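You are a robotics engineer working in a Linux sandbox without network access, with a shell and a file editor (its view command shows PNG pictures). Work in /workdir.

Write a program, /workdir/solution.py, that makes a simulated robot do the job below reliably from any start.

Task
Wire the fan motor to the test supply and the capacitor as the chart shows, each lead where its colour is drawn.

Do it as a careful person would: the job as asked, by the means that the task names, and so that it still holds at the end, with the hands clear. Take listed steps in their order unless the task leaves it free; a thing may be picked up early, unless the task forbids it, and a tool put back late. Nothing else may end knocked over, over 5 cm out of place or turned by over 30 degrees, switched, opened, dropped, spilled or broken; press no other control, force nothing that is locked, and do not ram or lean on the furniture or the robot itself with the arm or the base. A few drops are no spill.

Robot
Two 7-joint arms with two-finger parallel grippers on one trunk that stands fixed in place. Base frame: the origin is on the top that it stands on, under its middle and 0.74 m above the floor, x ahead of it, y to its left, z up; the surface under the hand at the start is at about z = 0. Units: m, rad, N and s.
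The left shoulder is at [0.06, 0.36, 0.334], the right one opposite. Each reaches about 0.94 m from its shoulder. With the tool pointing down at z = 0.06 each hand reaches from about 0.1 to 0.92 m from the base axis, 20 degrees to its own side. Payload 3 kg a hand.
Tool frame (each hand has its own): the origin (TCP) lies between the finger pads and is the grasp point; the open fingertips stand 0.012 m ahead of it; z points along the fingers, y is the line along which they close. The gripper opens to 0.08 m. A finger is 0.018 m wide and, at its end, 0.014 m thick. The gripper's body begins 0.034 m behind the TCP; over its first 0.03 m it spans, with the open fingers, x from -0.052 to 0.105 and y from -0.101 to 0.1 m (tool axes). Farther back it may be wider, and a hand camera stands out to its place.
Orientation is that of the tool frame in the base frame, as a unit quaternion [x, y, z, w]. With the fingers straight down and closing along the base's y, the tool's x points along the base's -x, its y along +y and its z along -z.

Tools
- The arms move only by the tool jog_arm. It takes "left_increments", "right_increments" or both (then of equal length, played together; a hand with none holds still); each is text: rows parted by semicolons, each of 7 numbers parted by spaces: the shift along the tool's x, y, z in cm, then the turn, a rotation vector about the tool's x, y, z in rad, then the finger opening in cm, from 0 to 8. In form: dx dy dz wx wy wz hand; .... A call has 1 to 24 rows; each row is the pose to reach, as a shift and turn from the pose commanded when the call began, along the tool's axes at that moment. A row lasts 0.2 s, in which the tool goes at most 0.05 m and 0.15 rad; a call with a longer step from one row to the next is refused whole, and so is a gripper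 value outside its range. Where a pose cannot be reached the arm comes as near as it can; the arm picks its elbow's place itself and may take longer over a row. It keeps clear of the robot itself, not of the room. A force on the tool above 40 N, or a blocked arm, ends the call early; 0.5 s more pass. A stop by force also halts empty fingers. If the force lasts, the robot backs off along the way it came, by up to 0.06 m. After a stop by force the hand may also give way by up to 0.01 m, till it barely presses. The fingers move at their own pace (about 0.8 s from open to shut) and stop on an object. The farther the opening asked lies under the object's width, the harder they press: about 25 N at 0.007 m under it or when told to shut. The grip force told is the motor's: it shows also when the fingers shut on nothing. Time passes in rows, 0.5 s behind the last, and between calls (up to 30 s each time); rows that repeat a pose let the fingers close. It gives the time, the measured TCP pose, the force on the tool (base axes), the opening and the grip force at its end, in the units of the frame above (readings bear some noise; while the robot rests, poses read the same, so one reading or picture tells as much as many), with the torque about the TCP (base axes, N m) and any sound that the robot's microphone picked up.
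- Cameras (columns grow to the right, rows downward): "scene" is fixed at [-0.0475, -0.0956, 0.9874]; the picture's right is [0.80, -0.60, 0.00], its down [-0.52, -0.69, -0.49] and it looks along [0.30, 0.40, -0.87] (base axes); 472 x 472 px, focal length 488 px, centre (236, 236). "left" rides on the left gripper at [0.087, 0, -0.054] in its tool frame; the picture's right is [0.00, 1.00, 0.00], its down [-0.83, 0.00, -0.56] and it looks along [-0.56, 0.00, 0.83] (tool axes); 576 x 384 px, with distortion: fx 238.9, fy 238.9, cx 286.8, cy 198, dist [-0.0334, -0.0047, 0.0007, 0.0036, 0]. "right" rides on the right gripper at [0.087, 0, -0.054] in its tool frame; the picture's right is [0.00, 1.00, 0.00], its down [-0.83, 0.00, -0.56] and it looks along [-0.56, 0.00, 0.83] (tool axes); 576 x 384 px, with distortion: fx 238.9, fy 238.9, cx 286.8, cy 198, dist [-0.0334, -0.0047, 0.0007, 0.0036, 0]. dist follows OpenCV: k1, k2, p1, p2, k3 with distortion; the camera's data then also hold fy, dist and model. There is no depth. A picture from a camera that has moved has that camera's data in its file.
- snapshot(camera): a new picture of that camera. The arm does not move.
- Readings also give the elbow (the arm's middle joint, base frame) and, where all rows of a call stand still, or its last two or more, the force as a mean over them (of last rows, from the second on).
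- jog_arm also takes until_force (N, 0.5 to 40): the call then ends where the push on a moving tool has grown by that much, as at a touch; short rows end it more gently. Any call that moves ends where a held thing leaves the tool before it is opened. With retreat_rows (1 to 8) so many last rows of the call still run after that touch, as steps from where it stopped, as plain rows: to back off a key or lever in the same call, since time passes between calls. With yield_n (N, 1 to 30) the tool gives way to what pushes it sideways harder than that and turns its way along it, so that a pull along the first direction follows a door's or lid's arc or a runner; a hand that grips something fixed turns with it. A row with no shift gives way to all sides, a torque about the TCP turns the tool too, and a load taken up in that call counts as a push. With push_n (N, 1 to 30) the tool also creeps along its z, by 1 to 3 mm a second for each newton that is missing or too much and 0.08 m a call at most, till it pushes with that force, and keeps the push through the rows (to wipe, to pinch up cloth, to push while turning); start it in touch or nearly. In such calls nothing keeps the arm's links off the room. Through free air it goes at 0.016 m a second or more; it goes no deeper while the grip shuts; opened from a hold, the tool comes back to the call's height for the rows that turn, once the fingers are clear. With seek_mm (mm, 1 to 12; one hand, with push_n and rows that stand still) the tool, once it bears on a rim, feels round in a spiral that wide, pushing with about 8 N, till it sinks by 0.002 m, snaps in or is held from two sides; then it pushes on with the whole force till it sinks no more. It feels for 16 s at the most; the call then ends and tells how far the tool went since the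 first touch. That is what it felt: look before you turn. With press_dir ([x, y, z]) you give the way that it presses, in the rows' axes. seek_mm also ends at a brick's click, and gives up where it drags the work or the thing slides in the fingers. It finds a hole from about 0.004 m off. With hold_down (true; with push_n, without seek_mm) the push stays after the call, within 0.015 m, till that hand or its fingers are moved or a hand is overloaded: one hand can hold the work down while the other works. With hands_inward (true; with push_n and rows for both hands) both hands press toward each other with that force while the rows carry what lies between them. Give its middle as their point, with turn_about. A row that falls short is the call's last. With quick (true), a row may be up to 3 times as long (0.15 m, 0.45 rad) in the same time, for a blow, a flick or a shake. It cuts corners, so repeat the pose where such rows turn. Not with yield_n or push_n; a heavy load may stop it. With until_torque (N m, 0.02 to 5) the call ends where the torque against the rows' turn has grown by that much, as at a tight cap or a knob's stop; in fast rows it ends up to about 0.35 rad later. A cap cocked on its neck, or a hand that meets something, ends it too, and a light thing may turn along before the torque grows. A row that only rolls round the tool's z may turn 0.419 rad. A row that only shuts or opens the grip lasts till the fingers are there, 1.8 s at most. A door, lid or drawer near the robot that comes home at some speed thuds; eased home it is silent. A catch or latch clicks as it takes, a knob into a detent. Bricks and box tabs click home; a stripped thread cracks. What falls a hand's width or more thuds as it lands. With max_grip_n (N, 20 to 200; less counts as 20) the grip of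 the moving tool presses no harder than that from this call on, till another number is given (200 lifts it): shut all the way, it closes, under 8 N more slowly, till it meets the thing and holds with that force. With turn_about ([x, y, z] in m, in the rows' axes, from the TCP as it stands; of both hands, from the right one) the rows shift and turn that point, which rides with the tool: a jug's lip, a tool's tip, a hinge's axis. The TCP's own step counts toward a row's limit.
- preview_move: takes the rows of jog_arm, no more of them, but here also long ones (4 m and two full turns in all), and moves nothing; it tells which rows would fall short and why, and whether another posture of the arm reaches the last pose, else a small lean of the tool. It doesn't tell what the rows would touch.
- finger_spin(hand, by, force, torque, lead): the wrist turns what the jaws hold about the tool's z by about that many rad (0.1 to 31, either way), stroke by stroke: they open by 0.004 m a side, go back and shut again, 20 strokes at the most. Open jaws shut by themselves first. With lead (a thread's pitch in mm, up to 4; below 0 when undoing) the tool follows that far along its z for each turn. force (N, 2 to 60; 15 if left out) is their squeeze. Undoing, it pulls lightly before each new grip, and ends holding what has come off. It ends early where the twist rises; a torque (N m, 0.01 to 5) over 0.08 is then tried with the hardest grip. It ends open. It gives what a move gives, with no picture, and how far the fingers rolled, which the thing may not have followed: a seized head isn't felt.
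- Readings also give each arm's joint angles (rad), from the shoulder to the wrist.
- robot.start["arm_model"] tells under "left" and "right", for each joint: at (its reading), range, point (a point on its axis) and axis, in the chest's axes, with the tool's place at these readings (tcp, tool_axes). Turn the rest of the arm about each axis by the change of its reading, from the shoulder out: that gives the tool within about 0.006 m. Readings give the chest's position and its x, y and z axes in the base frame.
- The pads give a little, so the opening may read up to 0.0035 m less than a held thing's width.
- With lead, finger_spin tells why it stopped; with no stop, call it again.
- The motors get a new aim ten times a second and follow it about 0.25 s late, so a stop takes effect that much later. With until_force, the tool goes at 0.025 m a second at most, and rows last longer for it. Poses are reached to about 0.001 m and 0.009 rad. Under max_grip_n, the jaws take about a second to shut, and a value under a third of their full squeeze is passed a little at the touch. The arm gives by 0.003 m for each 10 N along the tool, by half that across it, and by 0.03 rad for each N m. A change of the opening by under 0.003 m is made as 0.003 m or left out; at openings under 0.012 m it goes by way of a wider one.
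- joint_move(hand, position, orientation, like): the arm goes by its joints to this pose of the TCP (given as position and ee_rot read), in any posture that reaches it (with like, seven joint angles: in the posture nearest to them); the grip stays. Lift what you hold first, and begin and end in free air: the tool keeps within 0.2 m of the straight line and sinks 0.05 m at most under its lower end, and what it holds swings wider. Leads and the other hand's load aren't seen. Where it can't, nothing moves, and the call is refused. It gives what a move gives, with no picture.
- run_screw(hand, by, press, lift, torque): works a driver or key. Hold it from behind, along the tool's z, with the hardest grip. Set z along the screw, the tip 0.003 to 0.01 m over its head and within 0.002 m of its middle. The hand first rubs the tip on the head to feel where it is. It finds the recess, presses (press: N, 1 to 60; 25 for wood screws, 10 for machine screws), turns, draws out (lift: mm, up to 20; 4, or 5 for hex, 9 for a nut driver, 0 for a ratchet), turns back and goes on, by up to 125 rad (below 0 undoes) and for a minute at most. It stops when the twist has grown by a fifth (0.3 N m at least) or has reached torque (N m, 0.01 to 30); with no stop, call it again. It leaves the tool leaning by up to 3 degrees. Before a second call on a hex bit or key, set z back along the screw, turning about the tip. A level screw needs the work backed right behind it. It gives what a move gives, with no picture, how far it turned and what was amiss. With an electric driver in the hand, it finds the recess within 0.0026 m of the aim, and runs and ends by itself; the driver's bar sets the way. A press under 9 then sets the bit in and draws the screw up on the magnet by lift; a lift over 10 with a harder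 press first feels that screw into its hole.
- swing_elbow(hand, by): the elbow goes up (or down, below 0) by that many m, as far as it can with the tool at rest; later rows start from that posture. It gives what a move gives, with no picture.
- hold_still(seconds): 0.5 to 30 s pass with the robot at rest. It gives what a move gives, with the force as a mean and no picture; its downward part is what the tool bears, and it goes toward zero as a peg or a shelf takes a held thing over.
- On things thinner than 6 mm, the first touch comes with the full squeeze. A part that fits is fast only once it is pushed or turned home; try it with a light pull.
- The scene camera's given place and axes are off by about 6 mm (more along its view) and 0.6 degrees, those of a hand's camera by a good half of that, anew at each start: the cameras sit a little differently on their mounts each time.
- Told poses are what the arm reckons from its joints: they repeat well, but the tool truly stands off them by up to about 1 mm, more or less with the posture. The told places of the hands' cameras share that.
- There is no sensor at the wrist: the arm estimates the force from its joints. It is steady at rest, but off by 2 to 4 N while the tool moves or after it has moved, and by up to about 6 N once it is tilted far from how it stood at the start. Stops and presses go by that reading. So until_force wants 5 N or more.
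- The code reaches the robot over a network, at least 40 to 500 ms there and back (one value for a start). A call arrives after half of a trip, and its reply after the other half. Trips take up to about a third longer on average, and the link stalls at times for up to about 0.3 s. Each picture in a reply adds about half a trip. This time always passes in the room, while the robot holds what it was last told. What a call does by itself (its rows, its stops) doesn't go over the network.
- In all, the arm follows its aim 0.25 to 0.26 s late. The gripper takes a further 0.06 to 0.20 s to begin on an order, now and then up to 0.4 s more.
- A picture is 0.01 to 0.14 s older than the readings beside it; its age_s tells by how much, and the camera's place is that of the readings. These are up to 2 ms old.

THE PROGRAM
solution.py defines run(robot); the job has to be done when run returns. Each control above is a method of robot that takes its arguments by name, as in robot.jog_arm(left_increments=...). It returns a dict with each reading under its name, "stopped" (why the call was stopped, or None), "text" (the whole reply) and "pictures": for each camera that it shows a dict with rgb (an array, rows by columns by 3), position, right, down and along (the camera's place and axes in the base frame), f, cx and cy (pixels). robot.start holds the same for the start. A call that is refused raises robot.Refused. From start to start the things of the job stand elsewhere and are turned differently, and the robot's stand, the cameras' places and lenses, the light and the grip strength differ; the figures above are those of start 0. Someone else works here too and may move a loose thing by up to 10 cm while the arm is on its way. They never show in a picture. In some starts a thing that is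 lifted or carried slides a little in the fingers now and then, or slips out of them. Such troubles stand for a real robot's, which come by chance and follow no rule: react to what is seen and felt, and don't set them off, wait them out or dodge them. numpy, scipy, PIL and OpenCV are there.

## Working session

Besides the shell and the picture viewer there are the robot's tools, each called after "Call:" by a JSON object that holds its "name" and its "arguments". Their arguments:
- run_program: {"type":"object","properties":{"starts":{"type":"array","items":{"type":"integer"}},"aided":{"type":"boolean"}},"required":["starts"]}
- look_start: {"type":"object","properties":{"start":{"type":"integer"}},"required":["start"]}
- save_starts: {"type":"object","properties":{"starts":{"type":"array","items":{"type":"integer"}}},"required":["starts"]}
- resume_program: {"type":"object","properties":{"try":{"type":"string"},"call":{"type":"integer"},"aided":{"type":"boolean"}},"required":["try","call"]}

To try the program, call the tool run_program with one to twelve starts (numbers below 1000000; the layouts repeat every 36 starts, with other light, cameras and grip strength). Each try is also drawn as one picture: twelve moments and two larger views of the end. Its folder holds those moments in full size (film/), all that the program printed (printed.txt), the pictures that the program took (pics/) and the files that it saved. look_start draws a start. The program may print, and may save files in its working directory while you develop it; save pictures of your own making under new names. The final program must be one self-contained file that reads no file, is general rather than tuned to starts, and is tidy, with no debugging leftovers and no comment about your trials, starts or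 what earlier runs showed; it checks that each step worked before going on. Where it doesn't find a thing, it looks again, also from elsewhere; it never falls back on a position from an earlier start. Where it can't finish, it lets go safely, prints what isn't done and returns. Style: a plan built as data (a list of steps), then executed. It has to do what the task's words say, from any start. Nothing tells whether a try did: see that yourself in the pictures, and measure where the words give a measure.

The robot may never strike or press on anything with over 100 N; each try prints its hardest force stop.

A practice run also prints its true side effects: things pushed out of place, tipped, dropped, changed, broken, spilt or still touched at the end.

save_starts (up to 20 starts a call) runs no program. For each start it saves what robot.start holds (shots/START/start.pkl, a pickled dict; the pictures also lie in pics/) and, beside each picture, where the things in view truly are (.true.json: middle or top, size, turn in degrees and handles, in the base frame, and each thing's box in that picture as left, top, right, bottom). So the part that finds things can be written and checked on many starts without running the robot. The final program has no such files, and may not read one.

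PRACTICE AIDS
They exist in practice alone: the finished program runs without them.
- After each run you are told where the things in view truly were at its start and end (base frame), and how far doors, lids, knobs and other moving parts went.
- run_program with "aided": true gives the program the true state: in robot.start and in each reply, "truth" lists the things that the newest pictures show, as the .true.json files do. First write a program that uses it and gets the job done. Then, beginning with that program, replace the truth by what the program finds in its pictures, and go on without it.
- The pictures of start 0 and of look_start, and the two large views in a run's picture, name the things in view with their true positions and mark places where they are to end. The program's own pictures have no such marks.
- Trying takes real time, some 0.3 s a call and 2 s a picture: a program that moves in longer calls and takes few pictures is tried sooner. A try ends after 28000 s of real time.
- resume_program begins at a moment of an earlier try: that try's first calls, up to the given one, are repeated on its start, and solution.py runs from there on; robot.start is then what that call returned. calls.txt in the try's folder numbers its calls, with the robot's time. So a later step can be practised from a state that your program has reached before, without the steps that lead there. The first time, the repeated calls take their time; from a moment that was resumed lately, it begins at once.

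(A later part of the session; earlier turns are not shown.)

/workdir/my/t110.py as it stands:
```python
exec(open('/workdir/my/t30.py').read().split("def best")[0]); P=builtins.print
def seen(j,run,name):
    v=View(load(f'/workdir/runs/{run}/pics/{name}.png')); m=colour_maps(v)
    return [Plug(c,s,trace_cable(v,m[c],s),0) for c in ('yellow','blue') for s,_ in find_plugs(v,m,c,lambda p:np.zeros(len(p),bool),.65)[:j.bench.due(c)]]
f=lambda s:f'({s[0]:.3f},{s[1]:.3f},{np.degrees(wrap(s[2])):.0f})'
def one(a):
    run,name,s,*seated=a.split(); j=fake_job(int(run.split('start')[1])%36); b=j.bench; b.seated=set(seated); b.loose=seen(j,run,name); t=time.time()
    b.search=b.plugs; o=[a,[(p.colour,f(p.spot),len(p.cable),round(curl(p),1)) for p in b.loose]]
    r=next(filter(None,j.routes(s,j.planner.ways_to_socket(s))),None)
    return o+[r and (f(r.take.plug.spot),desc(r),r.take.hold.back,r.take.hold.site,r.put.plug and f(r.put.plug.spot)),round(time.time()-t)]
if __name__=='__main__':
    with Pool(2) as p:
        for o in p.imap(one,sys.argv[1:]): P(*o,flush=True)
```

```bash
cd /workdir && cat src/plan.py
```

```text
# ---------------------------------------------------------------- planning

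# A way to hold a lead: with the camera over the cable (flip 0) or over the pin (flip 1), the fingers leaning toward the
# pin by pitch, so far back from the plug's front, their tips reaching so far below its axis. A hold on the cable has a
# site: its spot (x, y, yaw) in the plug's frame.
Hold = namedtuple("Hold", "flip pitch back dip site", defaults=[None])
# A way to take or set a plug: the tool's poses on the way in, the fingers' opening, postures for the first pose, their
# costs, and the frames that the plug is to pass before.
Way = namedtuple("Way", "hand hold plug poses opening postures costs via", defaults=[()])
# A way to take a plug, a way to set it, and the postures from above the plug to before its goal.
Route = namedtuple("Route", "take put path cost")

PLUG_HOLDS = [Hold(flip, np.radians(pitch), back, 0.004)
              for flip, pitches in ((0, (0, 5, 10, 18, 25, 31)), (1, (0, 6, 11, 20, 35)))
              for pitch in pitches for back in (0.012, 0.016, 0.02, 0.022, 0.024)]
TIGHT_HOLDS = [Hold(1, np.radians(pitch), back, dip)
               for pitch in range(4, 15, 2) for back in (0.012, 0.015, 0.018, 0.021) for dip in (0, 0.004)]
MOVE_HOLDS = [Hold(flip, np.radians(pitch), back, 0.004)
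              for flip, pitches in ((0, (-40, -20, 0, 20)), (1, (-15, 0, 20, 40)))
              for pitch in pitches for back in (0.012, 0.022)]
PIN_HOLDS = [Hold(flip, np.radians(pitch), -0.013, 0.005) for flip, pitch in ((0, -20), (0, 0), (1, -15), (1, 0))]
CABLE_HOLDS = [Hold(flip, np.radians(pitch), 0.0, 0.0058) for flip in (0, 1) for pitch in (0, 15, -15)]
ROLLS = np.radians([0] + [side * roll for roll in (10, 15, 20, 25, 30, 40, 46) for side in (-1, 1)])
LIFTING_ROLL = np.radians(-21)  # a plug that sits in the motor rolled farther twists its lead up toward the arm's foot
# Ways into a socket: the hold, the plug's roll, the gap at which the pin starts, and how much farther forward the plug
# is held till its pin is in the hole. That makes room for the hand where a socket stands close to the left arm's foot.
ENTRIES = list(product(PLUG_HOLDS, ROLLS, (0.004, 0.0075, 0.011), [0]))
TIGHT_ENTRIES = list(product(TIGHT_HOLDS, np.radians(range(-48, 49, 4)), [0.004], [0.01]))
SKEWS = (0.0, -0.25, 0.25, -0.55, 0.55)
WIDE, OPEN, AJAR = 0.034, 0.026, 0.018
HOVER, LOW, HANGING = 0.06, 0.035, 0.43
# What a plug passes on its way to a socket: x and y from the socket's panel, height, and yaw, nod and roll in degrees.
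# A lead's first plug is lifted till the lead hangs free, and comes down to the motor with the lead laid out behind it.
# It turns toward the panel late, for the lead rolls over if it is turned while its bend still hangs in the air.
FROM_RIGHT = ((-0.045, -0.52, HANGING, 90), (-0.045, -0.45, 0.33, 100), (-0.04, -0.35, 0.19, 115),
              (-0.025, -0.27, 0.1, 55), (-0.025, -0.19, 0.08, 0))
FROM_LEFT = ((-0.04, 0.37, HANGING, -60), (-0.025, 0.16, 0.11, 0))
# The second plug first feeds the slack in between the capacitor and the motor, where it is off the left arm's foot.
FEEDING = ((-0.12, -0.055, 0.035, 260), (-0.09, 0, 0.06, 270), (-0.05, 0.03, 0.07, 315))
# Where the foot is close, the first plug dips for the wrist to turn over and passes it pin down; no slack is fed.
ROUND_FOOT = (FROM_RIGHT[0], (-0.065, -0.64, HANGING, 85), (-0.06, -0.58, 0.33, 85), (-0.035, -0.49, 0.18, 70),
              (0, -0.44, 0.03, 30), (0, -0.4, 0.03, 15, 8), (0.01, -0.35, 0.09, 0, 12, -5),
              (0, -0.27, 0.11, -5, 22, -11), (0.05, -0.2, 0.11, 0, 12, -9), (0.035, -0.125, 0.095, 15, 18, -12),
              (-0.018, -0.104, 0.085, 25, 28, -17), (-0.033, -0.085, 0.078, 28, 27, -16))
BESIDE_FOOT = ((-0.06, -0.07, 0.06, 315),)
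TO_SUPPLY = ((-0.03, 0.09, 0.08, 0),)
# Beside which panel a lead is put aside: where it is lifted to, and where its plug is laid.
ASIDE = {CAPACITOR: ((0.09, -0.25, HANGING, 60), (0.22, -0.11, HALF, 60)),
         SUPPLY: ((0.09, 0.22, HANGING, -60), (0.23, 0.14, HALF, -60))}
LANES = grid(np.arange(-0.08, 0.6, 0.02), np.arange(-0.14, 1.0, 0.02), [0.0])
STAGES = grid(np.arange(0.02, 0.45, 0.025), np.arange(-0.04, 0.92, 0.025), np.arange(-4, 5) * PI / 6)
STAGE_OUTLINE = np.array([(PIN, 0), (-BODY / 2, 0), (-BODY - BOOT, 0), (-0.08, 0)])


def grasp(frame, hold):
    """The tool's pose that holds a plug."""
    origin, axes = frame
    if hold.site:
        origin, axes = origin + axes @ [*hold.site[:2], 0], axes @ turn(2, hold.site[2])
    rise = 0.012 * np.cos(hold.pitch) + 0.009 * abs(np.sin(hold.pitch)) - hold.dip
    return (origin + axes @ [-hold.back - rise * np.tan(hold.pitch), 0, rise],
            axes @ turn(1, -hold.pitch) @ DOWN @ turn(2, PI * hold.flip))


def askew(hold, skew):
    """A hold on a plug, turned about the upright."""
    return hold._replace(back=0, site=(-hold.back, 0, skew)) if skew else hold


def held_frame(pose, hold):
    """The frame of a plug that the tool holds."""
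    position, axes = grasp((np.zeros(3), np.eye(3)), hold)
    return pose[0] - pose[1] @ axes.T @ position, pose[1] @ axes.T


def alike(spots, spot):
    return (norm(spots[..., :2] - spot[:2]) < 0.06) & (np.abs(wrap(spots[..., 2] - spot[2])) < 0.6)


def tightness(own, room):
    """A cost for small gaps between the tool and the robot or the room."""
    return 2 * np.exp(-own.clip(0) / 0.008) + 2 * np.exp(-room.clip(0) / 0.004) + BARRED * ((own < 0) | (room < 0.0005))


class Planner:
    """Finds routes for the plugs. It shuns the tool's poses at which something has gone wrong."""

    def __init__(self, body, bench):
        self.body, self.bench = body, bench
        self.failures, self.staged = [], []
        self.lanes = None

    def doubt(self, pose):
        return sum(8 * np.exp(-(norm(pose[0] - position) / 0.025) ** 2 - (angle_between(pose[1], axes) / 0.3) ** 2)
                   for position, axes in self.failures)

    def way(self, hand, hold, plug, poses, opening, cost):
        body = self.body
        with body.alone(hand):
            q = body.postures(hand, poses[0])
            if not len(q):
                return []
            passed = [between(a, b, share) for a, b in zip(poses, poses[1:]) for share in (0, 0.5, 1)]
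            paths, lost = body.track(hand, q, passed)
            costs = body.strain(hand, paths.reshape(-1, 7)).reshape(len(q), -1).max(1) + BARRED * lost
        costs += cost + (hand == "right") + self.doubt(poses[-1])
        fit = costs < BARRED
        return [Way(hand, hold, plug, poses, opening, q[fit], costs[fit])] if fit.any() else []

    def station(self, panel, x, y, z, yaw, nod=0, roll=0):
        axes = Rotation.from_euler("ZYX", (yaw, nod, roll), degrees=True).as_matrix()
        return np.r_[self.bench.panels[panel] + (x, y), z], axes

    def cramped(self):
        """Whether the panels stand so close to the left arm's foot that the hand barely passes between."""
        return bool(self.bench.panels[MOTOR, 0] - self.body.arms["left"].shoulder[0] < 0.175)

    def approach(self, socket):
        """The frames that a plug is to pass on its way to a socket."""
        panel, partner = PANEL_OF[socket], self.bench.partner(socket)
        from_right, to_capacitor = (ROUND_FOOT, BESIDE_FOOT) if self.cramped() else (FROM_RIGHT, FEEDING)
        to_motor = FROM_LEFT if PANEL_OF[partner] == SUPPLY else from_right
        stations = {SUPPLY: TO_SUPPLY, CAPACITOR: to_capacitor, MOTOR: to_motor}[panel]
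        if panel == MOTOR and partner in self.bench.seated:
            stations = stations[-1:]
        return [self.station(panel, *station) for station in stations]

    def ways_to_socket(self, socket):
        self.bench.set_clutter(*self.bench.plugs(self.bench.chart[socket]))
        entries = ENTRIES
        if self.cramped():
            past_foot = PANEL_OF[self.bench.partner(socket)] == CAPACITOR
            entries = [(hold, *rest) for hold, *rest in entries
                       if hold.flip and not (past_foot and (hold.back > 0.016 or hold.pitch > 0.5))]
        return self.ways_in(socket, entries) or self.ways_in(socket, TIGHT_ENTRIES)

    def ways_in(self, socket, options):
        """The best ways to push a plug into a socket, a few for each kind of hold."""
        mouth, paths, passed = self.bench.mouth(socket), [], []
        for hold, roll, gap, ahead in options:
            home = grasp((mouth, turn(0, roll)), hold)
            before = shifted(home, (ahead - PIN - gap) * EX)
            paths.append([shifted(before, 0.035 * EZ), before, home])
            passed += paths[-1][:2] + [shifted(home, 0.002 * EX)]
        own, room = np.hstack([self.body.tool_clearance(passed[i:i + 999], AJAR) for i in range(0, len(passed), 999)])
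        costs = (tightness(own, room) + 2 * ramp(own, 0.005, 0.002) + BARRED * (own < 0.0015)).reshape(-1, 3).max(1)
        costs += [roll ** 2 + 4 * (abs(roll) > 0.75) + 110 * (0.011 - gap) + 30 * abs(hold.back - 0.016)
                  + 150 * (0.004 - hold.dip) for hold, roll, gap, _ in options]
        if PANEL_OF[self.bench.partner(socket)] == CAPACITOR:
            costs += [25 * max(LIFTING_ROLL - roll, 0) for _, roll, _, _ in options]
        ways, tried = [], set()
        for i in np.argsort(costs)[:(costs < BARRED).sum()]:
            hold, roll, _, ahead = options[i]
            for hand in HANDS:
                kindred = sum((way.hand, way.hold[:2]) == (hand, hold[:2]) for way in ways)
                if (hand, hold[:2], roll) not in tried and kindred < 2:
                    tried.add((hand, hold[:2], roll))
                    ways += self.way(hand, hold._replace(back=hold.back - ahead), None, paths[i], AJAR, costs[i])
        return [way._replace(via=self.approach(socket)) for way in ways]

    def snag(self, plug, pose, opening):
        """A cost for cables that lie where the fingers come down, and for other plugs that would get between them."""
        def offsets(points):
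            x, y = pose[1][:2, 1]
            return np.abs((points[:, :2] - pose[0][:2]) @ [[-y, x], [x, y]]).T

        cost = 0
        for lead in self.bench.loose:
            along, aside = offsets(lead.cable)
            foreign = aside >= 0.008 * (lead.colour == plug.colour)
            cost += 3 * ((along < 0.015) & (aside < opening / 2 + 0.016) & foreign).any()
        for lead in self.bench.bystanders:
            along, aside = offsets(place(lead.spot, np.linspace((-BODY - BOOT / 2, 0), (PIN, 0), 9)))
            cost += 30 * ((along < 0.011) & (aside < opening / 2 + 0.003)).any()
        return cost

    def ways_to_plug(self, plug, grips, skews=(0.0,)):
        """The ways to take a plug off the bench, or to lay it there, with the given pairs of hand and hold.
        Fingers that come down askew turn the plug as they shut."""
        ways = []
        for (hand, hold), skew in product(grips, skews):
            pose = grasp(lying(plug.spot), askew(hold, skew))
            opening = WIDE if skew else OPEN
            starts = (shifted(pose, HOVER * EZ), withdrawn(pose, HOVER))
            descents = [between(start, pose, i / 4) for start in starts for i in range(5)]
            own, room = self.body.tool_clearance(descents, opening)
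            costs = tightness(own - 0.005, room - 0.003).reshape(2, -1).max(1) + (0, 0.3)
            costs += 1.1 * bool(skew) + 2 * abs(skew) + BARRED * (abs(skew) > 0.3 and 0 < hold.back < 0.01)
            costs += self.snag(plug, pose, opening)
            if costs.min() < BARRED:
                ways += self.way(hand, hold, plug, [starts[costs.argmin()], pose], opening, costs.min())
        return ways

    def ways_to_move(self, plug):
        """The ways to take a plug that is only to be laid elsewhere: by its body, its pin, or the cable near it."""
        self.bench.set_clutter(plug)
        ways = self.ways_to_plug(plug, list(product(HANDS, MOVE_HOLDS)), SKEWS)
        if self.bench.anchor(plug.colour) is not None:
            found = self.ways_to_plug(plug, list(product(HANDS, PIN_HOLDS)), SKEWS)
            ways += [way._replace(costs=way.costs + 3) for way in found]
        self.bench.set_clutter()
        sites = 0
        for count, spot in list(enumerate(plug.cable))[1:-1:2]:
            site = (*(spot - plug.spot)[:2] @ turn(2, plug.spot[2])[:2, :2], spot[2] - plug.spot[2])
            grips = [(hand, hold._replace(site=site)) for hand in HANDS for hold in CABLE_HOLDS]
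            found = self.ways_to_plug(plug, grips)
            ways += [way._replace(costs=way.costs + 2.5 + 0.4 * count + 2 * abs(way.hold.pitch)) for way in found]
            sites += bool(found)
            if sites == 3:
                break
        return sorted(ways, key=lambda way: way.costs.min())

    def leeway(self, plug, hold):
        """The gaps that a carried plug must keep: to the room, to the air over the motor, and the slack in its lead."""
        origin, axes = held_frame((np.zeros(3), np.eye(3)), hold)
        ends = np.array([origin + axes[:, 0] * x for x in (PIN, 0, -BODY - BOOT)])
        anchor = self.bench.anchor(plug.colour)
        corner = np.r_[self.bench.panels[MOTOR] - (0, 0.085), 0]
        fender = Box((0, -0.03, 0), (0.02, 0.01, 0.09), corner, turn(2, PI / 4))
        walls = [Box((0, 0, 0), (0.1, 0.17, 0.2), corner)] + [fender] * self.cramped()

        def spare(positions, frames):
            points = positions[:, None] + ends @ np.swapaxes(frames, 1, 2)
            slack = TETHER + 0.05 - norm(points[:, 2] - (points[:, 2] if anchor is None else anchor))
            return np.c_[np.min([self.body.room(points)] + [wall.distance(points) for wall in walls], 0), slack]
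        return spare

    def lane(self, begin, end):
        """Points on the bench between two places that lead round the panels' front, so that a cable stays free."""
        if self.lanes is None:
            supply, motor, capacitor = np.c_[self.bench.panels, np.zeros(3)]
            blocks = [Box((0, -0.055, -1), (1, 0.055, 1), panel) for panel in (supply, capacitor)]
            blocks += [Box((0, -0.085, -1), (1, 0.1, 1), motor), Box((-1, -0.06, -1), (0.09, 0.06, 1)),
                       Box((-1, -0.09, -1), (0.09, 0.09, 1), self.body.arms["left"].shoulder)]
            toll = 1 + 8 * np.exp(-np.min([block.distance(LANES) for block in blocks], 0) / 0.02)
            lengths = gaps(LANES, LANES)
            self.lanes = lengths * (lengths < 0.046) * (toll + toll[:, None])
        first, last = gaps(np.array([begin, end]), LANES).argmin(1)
        previous, nodes = dijkstra(self.lanes, indices=last, return_predecessors=True)[1], [first]
        while nodes[-1] != last:
            nodes.append(previous[nodes[-1]])
        points = np.vstack([begin, LANES[nodes[1:-1]], end]) * [1, 1, 0]
        points[1:-1] = (points[:-2] + 2 * points[1:-1] + points[2:]) / 4
        return points

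    def carrying(self, begin, via, end, hold):
        """The tool's poses as it carries a plug from one pose to another: along a lane, then through the frames."""
        first, second, *rest = [held_frame(begin, hold), *via, held_frame(end, hold)]
        points = self.lane(first[0], second[0])
        lengths = np.r_[0, np.cumsum(norm(np.diff(points, axis=0)) + 1e-6)]
        frames = [first]
        for point, share in zip(points[1:-1], lengths[1:] / lengths[-1]):
            origin, axes = between(first, second, share)
            frames.append((point + max(origin[2], LOW) * EZ, axes))
        frames += [second] + rest
        legs = [norm(b[0] - a[0]) / 0.03 + angle_between(a[1], b[1]) / 0.2 for a, b in zip(frames, frames[1:])]
        effort, numbers = np.cumsum([0] + legs), np.linspace(0, len(frames) - 1.000001, len(frames))
        marks = np.interp(np.linspace(0, effort[-1], int(effort[-1]) + 3), effort, numbers)
        return [grasp(between(*frames[int(mark):int(mark) + 2], mark % 1), hold) for mark in marks]

    def strangles(self, plug, frames):
        """Whether a plug that passes through frames winds its half seated lead into a loop and draws that tight."""
        anchor = self.bench.anchor(plug.colour)
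        if anchor is None:
            return False
        spans = np.array([(origin - anchor) @ axes for origin, axes in frames]) - (BODY + BOOT) * EX
        winding = np.abs(np.unwrap(np.r_[-0.6 * curl(plug), np.arctan2(spans[:, 1], spans[:, 0])]))[1:]
        return ((winding > max(winding[0], PI) + 0.5) & (norm(spans) > 0.2)).any()

    def join(self, take, put):
        """The route by a way to take a plug and a way to set it."""
        body, hand = self.body, take.hand
        self.bench.set_clutter(take.plug)
        begin, end = between(*take.poses, 0.55), between(*put.poses[:2], 0.55 if put.plug else 0.2)
        carried = self.carrying(begin, put.via, end, take.hold)
        if self.strangles(take.plug, [held_frame(pose, take.hold) for pose in carried]):
            return Route(take, put, None, np.inf)
        poses = take.poses + carried + put.poses[1:] + put.poses[:1]
        free = np.pad(np.ones(len(carried) - 2, bool), (3, len(put.poses) + 1))
        with body.alone(hand):
            path, cost = body.ease(hand, poses, free, self.leeway(take.plug, take.hold))
        path = np.vstack([path[0], path[2:2 + len(carried)]])
        print("DBG   route", take.plug.colour, take.plug.spot.round(3), hand, take.hold.flip, round(np.degrees(take.hold.pitch)), take.hold.back, take.hold.site and np.round(take.hold.site, 2), "cost", round(take.costs.min(), 1), round(put.costs.min(), 1), round(cost, 1), len(path))
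        return Route(take, put, path, cost + take.costs.min() + put.costs.min() + 0.1 * body.effort(hand, path[0]))

    def route(self, takes, puts, count=10, limit=BARRED):
        """The best route by some ways to take a plug and some to set it, or None."""
        pairs = [(take, put) for take in takes for put in puts if take[:2] == put[:2]]
        costs = np.array([(take.costs[:, None] + put.costs + 0.7 * norm(take.postures[:, None] - put.postures)).min()
                          for take, put in pairs])
        best = None
        for _ in range(min(count, len(pairs))):
            take, put = pairs[costs.argmin()]
            if best and costs.min() > best.cost - 1:
                break
            costs[costs.argmin()] = np.inf
            route = self.join(take, put)
            kindred = [way.hand == take.hand and angle_between(way.poses[1][1], take.poses[1][1]) < 0.3
                       for way, _ in pairs]
            costs += np.multiply(kindred, 0.7 if route.cost < BARRED else 2)
            if route.cost < (best.cost if best else min(limit + put.costs.min(), BARRED)):
                best = route
        return best

    def route_to_socket(self, plug, puts, limit=BARRED):
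        self.bench.set_clutter(plug)
        return self.route(self.ways_to_plug(plug, {put[:2] for put in puts}, SKEWS), puts, limit=limit)

    def stages(self, plug, takes, puts):
        """Open spots to which a plug can be moved and from which it can be taken to its socket, the nearest first.
        After a spot where the plug did not stay, those come first that differ from it and stretch the lead less."""
        def roomy(spot, ways, skews, opening, spare):
            holds = {way.hold for way in ways}
            poses = [grasp(lying(spot), askew(hold, skew)) for hold in holds for skew in skews]
            return (np.transpose(body.tool_clearance(poses, opening)) > spare).all(1).any()

        body, bench = self.body, self.bench
        bench.set_clutter(plug)
        (station, axes), foot = puts[0].via[0], body.arms["left"].shoulder * [1, 1, 0]
        facing = np.arctan2(*axes[1::-1, 0])
        spots, anchor = STAGES + [0, 0, facing], bench.anchor(plug.colour)
        if anchor is not None:
            reach = place(spots, STAGE_OUTLINE)[:, 2] - anchor
            spots -= unit(reach * [1, 1, 0]) * (norm(reach) + 0.001 - TETHER).clip(0, 0.025)[:, None]
        outline = place(spots, STAGE_OUTLINE)
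        strewn = np.vstack([np.zeros((1, 3))] + [np.vstack([lead.cable, middle_of(lead.spot)]) for lead in bench.loose
                                                 if lead.colour != plug.colour])
        free = np.min([body.room(outline, -1.0).min(1), gaps(outline[..., :2], strewn[:, :2])[:, :3].min((1, 2)),
                       norm(outline - foot).min(1) - 0.12, outline[..., 0].min(1) + 0.03], 0)
        shift, spin = norm(spots[:, :2] - plug.spot[:2]), np.abs(STAGES[:, 2] - wrap(plug.spot[2] - facing))
        costs = 12 * shift + (0.8 if anchor is None else 2) * spin + 0.3 * np.abs(STAGES[:, 2])
        costs += 5 * np.exp(-free.clip(0) / 0.025) + 3 * sum(alike(spots, old) for old in self.staged)
        costs += 0.5 * len(self.failures) * body.random.random(len(spots)) + BARRED * ((shift < 0.02) | (spin > 3))
        if anchor is not None:
            spans, span = norm(outline[:, 2] - anchor), norm(place(plug.spot, STAGE_OUTLINE)[2] - anchor)
            costs += BARRED * (np.abs(spans - 0.2) > TETHER - 0.2) + 25 * len(self.staged) * (spans - span).clip(0)
            costs += BARRED * (np.outer(spots[:, 1] - foot[1], np.r_[plug.spot[1], station[1]] - foot[1]) < 0).all(1)
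        tried, spare = [], (0.02 if anchor is None else 0.012, 0.01)
        for spot in spots[np.argsort(costs)[:min((costs < BARRED).sum(), 1500)]]:
            if any(alike(spot, old) for old in tried):
                continue
            bench.set_clutter(plug)
            if roomy(spot, takes, [0], OPEN, (0.005, 0.004)) and roomy(spot, puts, self.skews(), 2 * OPEN, spare):
                tried.append(spot)
                yield plug._replace(spot=spot, cable=plug.cable[:0])

    def skews(self):
        """How far askew the fingers may have to come down on a plug where it is laid next."""
        return SKEWS[:1 + 2 * len(self.staged)]

    def route_to_stage(self, plug, puts, limit=BARRED):
        """A route that lays a plug where it can be taken for one of the ways to its socket."""
        takes = self.ways_to_move(plug)[:14]
        for stage in islice(self.stages(plug, takes, puts), 12 if takes else 0):
            lays = self.ways_to_plug(stage, {take[:2] for take in takes})
            if lays and self.route(self.ways_to_plug(stage, {put[:2] for put in puts}, self.skews()), puts, 2, limit):
                route = self.route(takes, lays, 3, limit + 4)
                if route:
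                    return route
        return None

    def route_aside(self, plug, panel):
        """A route that takes a whole lead out of the way."""
        takes = self.ways_to_move(plug)[:20]
        lifted, (x, y, _, yaw) = ASIDE[panel]
        spot = np.r_[self.bench.panels[panel] + (x, y), np.radians(yaw)]
        lays = self.ways_to_plug(plug._replace(spot=spot, cable=plug.cable[:0]), {take[:2] for take in takes})
        return self.route(takes, [lay._replace(via=[self.station(panel, *lifted)]) for lay in lays])
```

```bash
cd /workdir && export OMP_NUM_THREADS=1 && timeout 560 python my/t110.py "071_start380 129_left FEED LINK" "071_start380 241_left OUT LINK FEED START"; ls runs | tail -40
```

```text
071_start380 129_left FEED LINK [('yellow', '(0.123,0.141,-98)', 16, np.float64(-0.0)), ('blue', '(0.345,0.107,93)', 3, np.float64(0.1)), ('blue', '(0.397,0.112,91)', 4, np.float64(-0.2))] ('(0.123,0.141,-98)', 'r1/20/40s:9', 0.016, None, None) 9
071_start380 241_left OUT LINK FEED START [('blue', '(0.124,0.097,-100)', 23, np.float64(0.0))] ('(0.124,0.097,-100)', 'r1/11/25:5', 0.022, None, None) 13
067_start394
067_start395
068_start360
068_start361
068_start362
068_start363
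068_start364
068_start365
068_start366
068_start367
068_start368
068_start369
068_start370
068_start371
069_start369
070_start369
071_start372
071_start373
071_start374
071_start375
071_start376
071_start377
071_start378
071_start379
071_start380
071_start381
071_start382
071_start383
072_start396
072_start397
072_start398
072_start405
072_start407
072_start409
072_start416
072_start417
072_start418
072_start421
072_start425
072_start426
```

```bash
cd /workdir && cat src/bench.py && head -50 runs/072_start396/calls.txt | cut -c1-160; ls runs/072_start396/pics | grep png | tr '\n' ' '
```

```text
# ---------------------------------------------------------------- looking round

CAMERA = np.array([0.087, 0, -0.054])
CAMERA_DROP = np.radians(56)  # how far the camera looks down when the fingers point straight down
# Where the panels, the chart and the walls may stand, until they are found.
PANEL_AREA = [Box((0.2, 0.12, 0), (0.45, 0.76, 0.135)),
              Box((0, 0.17, -0.07), (0.3, 0.71, 0), (0.36, 0, 0.14), turn(1, -np.radians(68))),
              Box((-2, 0.98, 0), (2, 2, 2)), Box((0.64, -2, -1), (2, 2, 2)), Box((-2, 0.85, -1), (-0.23, 2, 2)),
              Box((0.15, -0.9, 0), (0.9, -0.08, 0.15)), Box((0.35, -0.9, 0), (0.9, -0.05, 0.27))]
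# Places from which to look for the sockets, and where to aim.
SOCKET_VIEWS = (((0.05, 0.68, 0.18), (0.25, 0.58, 0.04)), ((0.06, 0.6, 0.15), (0.25, 0.53, 0.04)),
                ((0.11, 0.13, 0.2), (0.25, 0.25, 0.04)), ((0.08, 0.16, 0.16), (0.25, 0.27, 0.04)),
                ((0.02, 0.72, 0.14), (0.25, 0.64, 0.04)), ((0.1, 0.08, 0.15), (0.25, 0.22, 0.04)),
                ((0.03, 0.57, 0.2), (0.25, 0.5, 0.04)))
SPOTS = grid(np.arange(-0.08, 0.6, 0.025), np.arange(-0.14, 1.0, 0.025), [HALF])
TETHER = 0.31  # how far apart the boots of a lead's plugs may be taken

# A loose plug: its spot (x, y, yaw), spots along its cable, and how often a lead had been taken when it was seen.
Plug = namedtuple("Plug", "colour spot cable seen")


def camera_pose(eye, yaw, drop, roll=0.0):
    """The tool's pose that puts its camera at the eye, looking along yaw and down by drop."""
    axes = turn(2, yaw) @ turn(1, drop) @ turn(0, roll) @ turn(1, -CAMERA_DROP) @ DOWN
    return eye - axes @ CAMERA, axes


def poses_to_see(eye, target):
    """Tool poses that show the target from about the eye, the truest first."""
    outward = np.sign(eye[1] - 0.36)
    poses = []
    for shift in np.array([(0, 0, 0), (0, 0, 2), (0, 2, 0), (0, 3, 3), (-3, 3, 5)]) * [0.01, 0.01 * outward, 0.01]:
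        place_of_eye = np.add(eye, shift)
        x, y, z = unit(target - place_of_eye)
        poses += [camera_pose(place_of_eye, np.arctan2(y, x), np.arcsin(-z) + tip, roll)
                  for tip in (0, 0.2, -0.2) for roll in (0, 0.3, -0.3)]
    return poses


def in_sight(pose, points):
    """How well a hand's camera shows points on the bench, from 0 to 1, if nothing stands between."""
    eye = pose[0] + pose[1] @ CAMERA
    ahead, side, up = ((points - eye) @ pose[1] @ DOWN @ turn(1, CAMERA_DROP)).T
    framed = (np.abs(side) < 1.05 * ahead) & (up > -0.68 * ahead) & (up < 0.25 * ahead)
    return framed * ramp(norm(points - eye), 0.5, 0.2) * ramp(unit(eye - points)[:, 2], 0.55, 0.9)


def lying(spot):
    """The frame of a plug on the bench: at the front of its body, x along the pin."""
    return np.r_[spot[:2], HALF], turn(2, spot[2])


def curl(plug):
    """The angle by which a plug's cable bends toward the plug's left."""
    return plug.spot[2] - plug.cable[-1, 2] if len(plug.cable) else 0.0


class Bench:
    """What is known of the bench, and the ways to find out more."""

    def __init__(self, body):
        self.body = body
        self.mounts = {hand: np.zeros(6) for hand in HANDS}
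        self.views = [(hand, View(body.state["pictures"][hand])) for hand in HANDS]
        self.sightings = []
        self.panels = None
        self.chart = None
        self.loose, self.bystanders = [], []
        self.taken = 0
        self.moved = {}
        self.seated = set()
        self.outlooks = []
        body.furniture = PANEL_AREA

    def mouth(self, socket):
        return socket_places(self.panels)[NAMES.index(socket)]

    def partner(self, socket):
        """The socket at the other end of the same lead."""
        return next(name for name in NAMES if name != socket and self.chart[name] == self.chart[socket])

    def anchor(self, colour):
        """The boot of the plug of this colour that is already seated, if there is one."""
        return next((self.mouth(s) - (BODY + BOOT) * EX for s in self.seated if self.chart[s] == colour), None)

    def plugs(self, colour):
        return [plug for plug in self.loose if plug.colour == colour]

    def due(self, colour):
        """How many plugs of a colour must still lie loose."""
        return 2 - sum(self.chart[socket] == colour for socket in self.seated)

    def leads_the_way(self, plug):
        """Whether this is the plug for the motor: the one from which its lead curls to the left.
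        Where the lead's course does not show that from both ends, it goes by how the lead was first found."""
        curls = [curl(end) for end in self.plugs(plug.colour)]
        if curls and min(curls) < -1.5 and max(curls) > 1.5:
            return curl(plug) > 0
        mates = [mate.spot for mate in self.plugs(plug.colour) if mate is not plug]
        if plug.colour not in self.moved:
            return (np.reshape(mates or plug.cable, (-1, 3)) - plug.spot).sum(0) @ heading(plug.spot[2] + PI / 2) > 0
        spot, leading = self.moved[plug.colour]
        return leading == (norm((plug.spot - spot)[:2]) < min([norm((mate - spot)[:2]) for mate in mates] or [0.08]))

    def set_clutter(self, *targets):
        """Counts all plugs but the targets as obstacles."""
        self.bystanders = [plug for plug in self.loose if all(plug is not target for target in targets)]
        self.body.clutter = (
            [Box((-BODY - BOOT - 0.01, -0.008, -0.008), (0, 0.008, 0.008), self.mouth(socket), round_about=0)
             for socket in self.seated]
            + [Box((-BODY - BOOT / 2, -HALF, -HALF), (0, HALF, HALF), *lying(plug.spot)) for plug in self.bystanders])

    def picture(self, hand):
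        return View(self.body.robot.snapshot(camera=hand)["pictures"][hand], self.mounts[hand])

    def look(self, hand, poses):
        """A picture from the first of the poses that the hand can get to, or None."""
        body = self.body
        body.park(other(hand))
        own, room = body.tool_clearance(poses, body.width(hand))
        choices = (body.postures(hand, poses[i]) for i in np.flatnonzero((own > 0.014) & (room > 0.012))[:40])
        for q in islice(filter(len, choices), 4):
            try:
                body.go(hand, q[(body.effort(hand, q) + body.strain(hand, q)).argmin()])
                return self.picture(hand)
            except Trouble as why:
                print(why)
        return None

    def survey(self):
        """Finds the sockets, and with their help how the cameras sit on the hands."""
        body, rings, pads = self.body, np.zeros((0, 3)), []
        for hand in HANDS:
            body.grip(hand, 0.03)
        body.park("right")
        pads += self.pads("right", self.picture("right"))
        for count, (eye, target) in enumerate(SOCKET_VIEWS, 1):
            view = self.look("left", poses_to_see(eye, target))
            if view is None:
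                continue
            self.views.append(("left", view))
            pads += self.pads("left", view)
            rings = np.vstack([rings] + [ring[0] for ring in find_rings(view, (0.15, 0.08), (0.36, 0.8))])
            if count < 4 or len(rings) < 4:
                continue
            panels = match_panels(rings)[0]
            for _ in range(3):
                sockets = [(hand, view, *seen) for hand, view in self.views[2:] for seen in sight_sockets(view, panels)]
                panels, mounts = adjust(sockets + pads, panels)
            if np.bincount([PANEL[seen[2]] for seen in sockets], minlength=3).min() >= 3:
                self.panels, self.mounts, body.furniture = panels, mounts, furniture(panels)
                for hand, view in self.views:
                    view.correct(mounts[hand])
                return
        raise Trouble("the sockets were not found")

    def pads(self, hand, view):
        return [(hand, view, *seen) for seen in sight_pads(view, *self.body.pose(hand), self.body.width(hand))]

    def read_chart(self):
        origin, axes = easel_frame(self.panels)
        dots = origin + 0.18 * axes[:, 0]
        for shift in ((-0.24, 0, 0.08), (-0.2, -0.05, 0.14), (-0.2, 0.05, 0.14), (-0.26, -0.08, 0.0)):
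            view = self.look("left", poses_to_see(dots + shift, dots + 0.04 * EZ))
            self.chart = view and read_chart(view, self.panels)
            if self.chart:
                return
        raise Trouble("the chart could not be read")

    def hidden(self, hand, view, points):
        """Which points lie behind furniture, seated plugs or the robot."""
        body = self.body
        balls = np.vstack([body.arms[hand].balls(body.joints(hand), body.width(hand))[0], body.resting[other(hand)]])
        radii = np.tile(RADII + 0.003 * FINGER, 2)
        keep = norm(balls - view.position) > radii + 0.025
        offsets, rays = balls[keep] - view.position, unit(points - view.position)
        along = np.clip(rays @ offsets.T, 0, norm(points - view.position)[:, None])
        behind = (norm(offsets - along[..., None] * rays[:, None]) < radii[keep]).any(1)
        seated = [Box((-BODY - BOOT, -HALF, -HALF), (0, HALF, HALF), self.mouth(socket)) for socket in self.seated]
        screens = body.furniture + POLE_BASE + [POLE] + seated
        return behind | np.any([box.hides(view.position, points) for box in screens], 0)

    def note(self, hand, view, least=0.65):
        """Takes note of the loose plugs in a picture; tells how well it shows each spot of the bench."""
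        def hidden(points):
            return self.hidden(hand, view, points) | (norm(points - view.position) > 0.5)

        def shown(points):
            return in_sight(self.body.pose(hand), points) * ~hidden(points)

        maps, loose = colour_maps(view), []
        for colour in filter(self.due, COLOURS):
            known = self.plugs(colour)
            for spot, _ in find_plugs(view, maps, colour, hidden, least)[:self.due(colour)]:
                cable = trace_cable(view, maps[colour], spot)
                for same in [plug for plug in known if norm(middle_of(plug.spot) - middle_of(spot)) < 0.02]:
                    known = [plug for plug in known if plug is not same]
                    if same.seen == self.taken and len(same.cable) > len(cable) + 2:
                        cable = same.cable
                loose.append(Plug(colour, spot, cable, self.taken))
            known = [plug for plug in known if shown(middle_of(plug.spot)[None])[0] < 0.2]
            loose += known[:self.due(colour) - sum(plug.colour == colour for plug in loose)]
        self.loose = loose
        self.set_clutter()
        return shown(SPOTS)

    def inspect(self):
        """Looks at the sockets again; one that shows no plug of its colour is no longer counted as wired."""
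        matches = {}
        for eye, target in SOCKET_VIEWS:
            near = [socket for socket in self.seated
                    if norm(self.mouth(socket) - target) < 0.2 and matches.get(socket, 0) < 0.4]
            view = near and self.look("left", poses_to_see(eye, target))
            for socket in near if view else ():
                points = self.mouth(socket) + grid(np.linspace(-0.024, -0.006, 4), (-0.003, 0.003), [HALF + 0.001])
                values = view.sample(colour_maps(view)[self.chart[socket]], points - 0.001 * EZ)
                values = values[~self.hidden("left", view, points)]
                if len(values) > 4 and np.isfinite(values).all():
                    matches[socket] = max(matches.get(socket, 0), values.mean())
        print("DBG inspect", {k: round(float(v), 2) for k, v in matches.items()})
        self.seated -= {socket for socket, match in matches.items() if match < 0.15}

    def list_outlooks(self):
        """Poses from which the left hand can look down on the bench, with what each of them shows."""
        foot = self.body.arms["left"].shoulder * [1, 1, 0]
        screens = self.body.furniture + POLE_BASE + [POLE, Box((-0.07, -0.07, 0), (0.07, 0.07, 0.4), foot)]
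        for eye in grid(np.arange(0.02, 0.5, 0.09), np.arange(0, 0.95, 0.09), (0.2, 0.3)):
            clear = ~np.any([box.hides(eye, SPOTS) for box in screens], 0)
            poses = [camera_pose(eye, yaw, drop) for yaw in np.arange(8) * PI / 4 for drop in (1.15, 1.55)]
            own, room = self.body.tool_clearance(poses, 0.03)
            roomy = np.flatnonzero((own > 0.03) & (room > 0.02))
            self.outlooks += [(poses[i], in_sight(poses[i], SPOTS) * clear) for i in roomy]

    def likely_spots(self, colour):
        """Where plugs of a colour may lie: where they were, at the ends of their cables, and beside their panel."""
        known, anchor = self.plugs(colour), self.anchor(colour)
        hints = [self.mouth(socket) * [1, 1.5, 1] - 0.22 * EY for socket in NAMES
                 if self.chart[socket] == colour and PANEL_OF[socket] != MOTOR]
        hints += [plug.spot for plug in known if plug.seen != self.taken]
        if anchor is None:
            hints += [plug.cable[-1] - 0.06 * heading(plug.cable[-1, 2]) for plug in known if len(plug.cable) > 15]
            hints += self.moved.get(colour, ())[:1]
        weight = 0.03 + np.exp(-gaps(SPOTS[:, :2], np.array(hints)[:, :2]) ** 2 / 0.015).sum(1)
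        return weight if anchor is None else weight * (norm(SPOTS - anchor) < TETHER + 0.1)

    def search(self, colour):
        """The loose plugs of a colour as they lie now. Looks where they most likely are, from a new place each time."""
        def fresh():
            return [plug for plug in self.plugs(colour) if plug.seen == self.taken]

        if not self.outlooks:
            self.list_outlooks()
        outlooks, unseen = self.outlooks, np.ones(len(SPOTS))
        for count in range(10):
            enough = any(count >= (2 if self.leads_the_way(plug) else 6) for plug in fresh())
            if enough or len(fresh()) == self.due(colour):
                break
            weight = self.likely_spots(colour) * unseen
            outlooks = sorted(outlooks, key=lambda outlook: -outlook[1] @ weight)
            view = self.look("left", [pose for pose, _ in outlooks])
            if view is None:
                break
            outlooks = [(pose, shows) for pose, shows in outlooks
                        if norm(pose[0] + pose[1] @ CAMERA - view.position) > 0.04]
            unseen *= 1 - 0.9 * ramp(self.note("left", view, 0.65 if count < 4 else 0.55), 0, 0.4)
        if not fresh():
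            raise Trouble(f"no loose {colour} plug was found")
        return fresh()
1 1.4 s jog_arm
2 2.9 s jog_arm
3 5.9 s joint_move
4 7.4 s joint_move
5 8.9 s joint_move
6 9.1 s snapshot
7 11.4 s joint_move
8 11.6 s snapshot
9 15.1 s joint_move
10 16.9 s joint_move
11 17.1 s snapshot
12 26.7 s joint_move
13 31.5 s joint_move
14 35.0 s joint_move
15 37.5 s joint_move
16 39.6 s joint_move
17 41.7 s joint_move
18 43.3 s joint_move
19 43.5 s snapshot
20 47.5 s joint_move
21 49.8 s joint_move
22 52.2 s joint_move
23 54.5 s joint_move
24 54.7 s snapshot
25 63.2 s joint_move
26 67.3 s joint_move
27 68.7 s joint_move
28 68.9 s snapshot
29 74.2 s joint_move
30 77.0 s joint_move
31 77.2 s snapshot
32 87.4 s joint_move
33 89.2 s joint_move
34 90.6 s jog_arm
35 90.8 s snapshot
36 94.3 s jog_arm
37 96.0 s jog_arm
38 97.3 s jog_arm
39 106.0 s jog_arm
40 111.7 s jog_arm
41 112.9 s joint_move
42 119.5 s jog_arm
43 120.8 s joint_move
44 128.2 s jog_arm
45 138.6 s jog_arm
46 142.7 s jog_arm
47 143.7 s jog_arm
48 145.3 s jog_arm
49 147.9 s jog_arm
50 150.8 s jog_arm
000_left.png 000_right.png 000_scene.png 007_right.png 010_left.png 014_left.png 025_left.png 032_left.png 038_left.png 042_left.png 047_left.png 070_left.png 075_left.png 081_left.png 128_left.png 136_right.png 165_left.png 171_left.png 222_left.png 231_right.png 241_right.png 246_right.png 255_right.png 263_left.png 272_right.png 282_right.png 288_right.png 308_left.png 310_left.png 314_left.png 345_left.png 349_left.png 352_left.png 372_left.png 376_left.png 412_left.png 417_left.png 432_left.png 444_left.png 
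```

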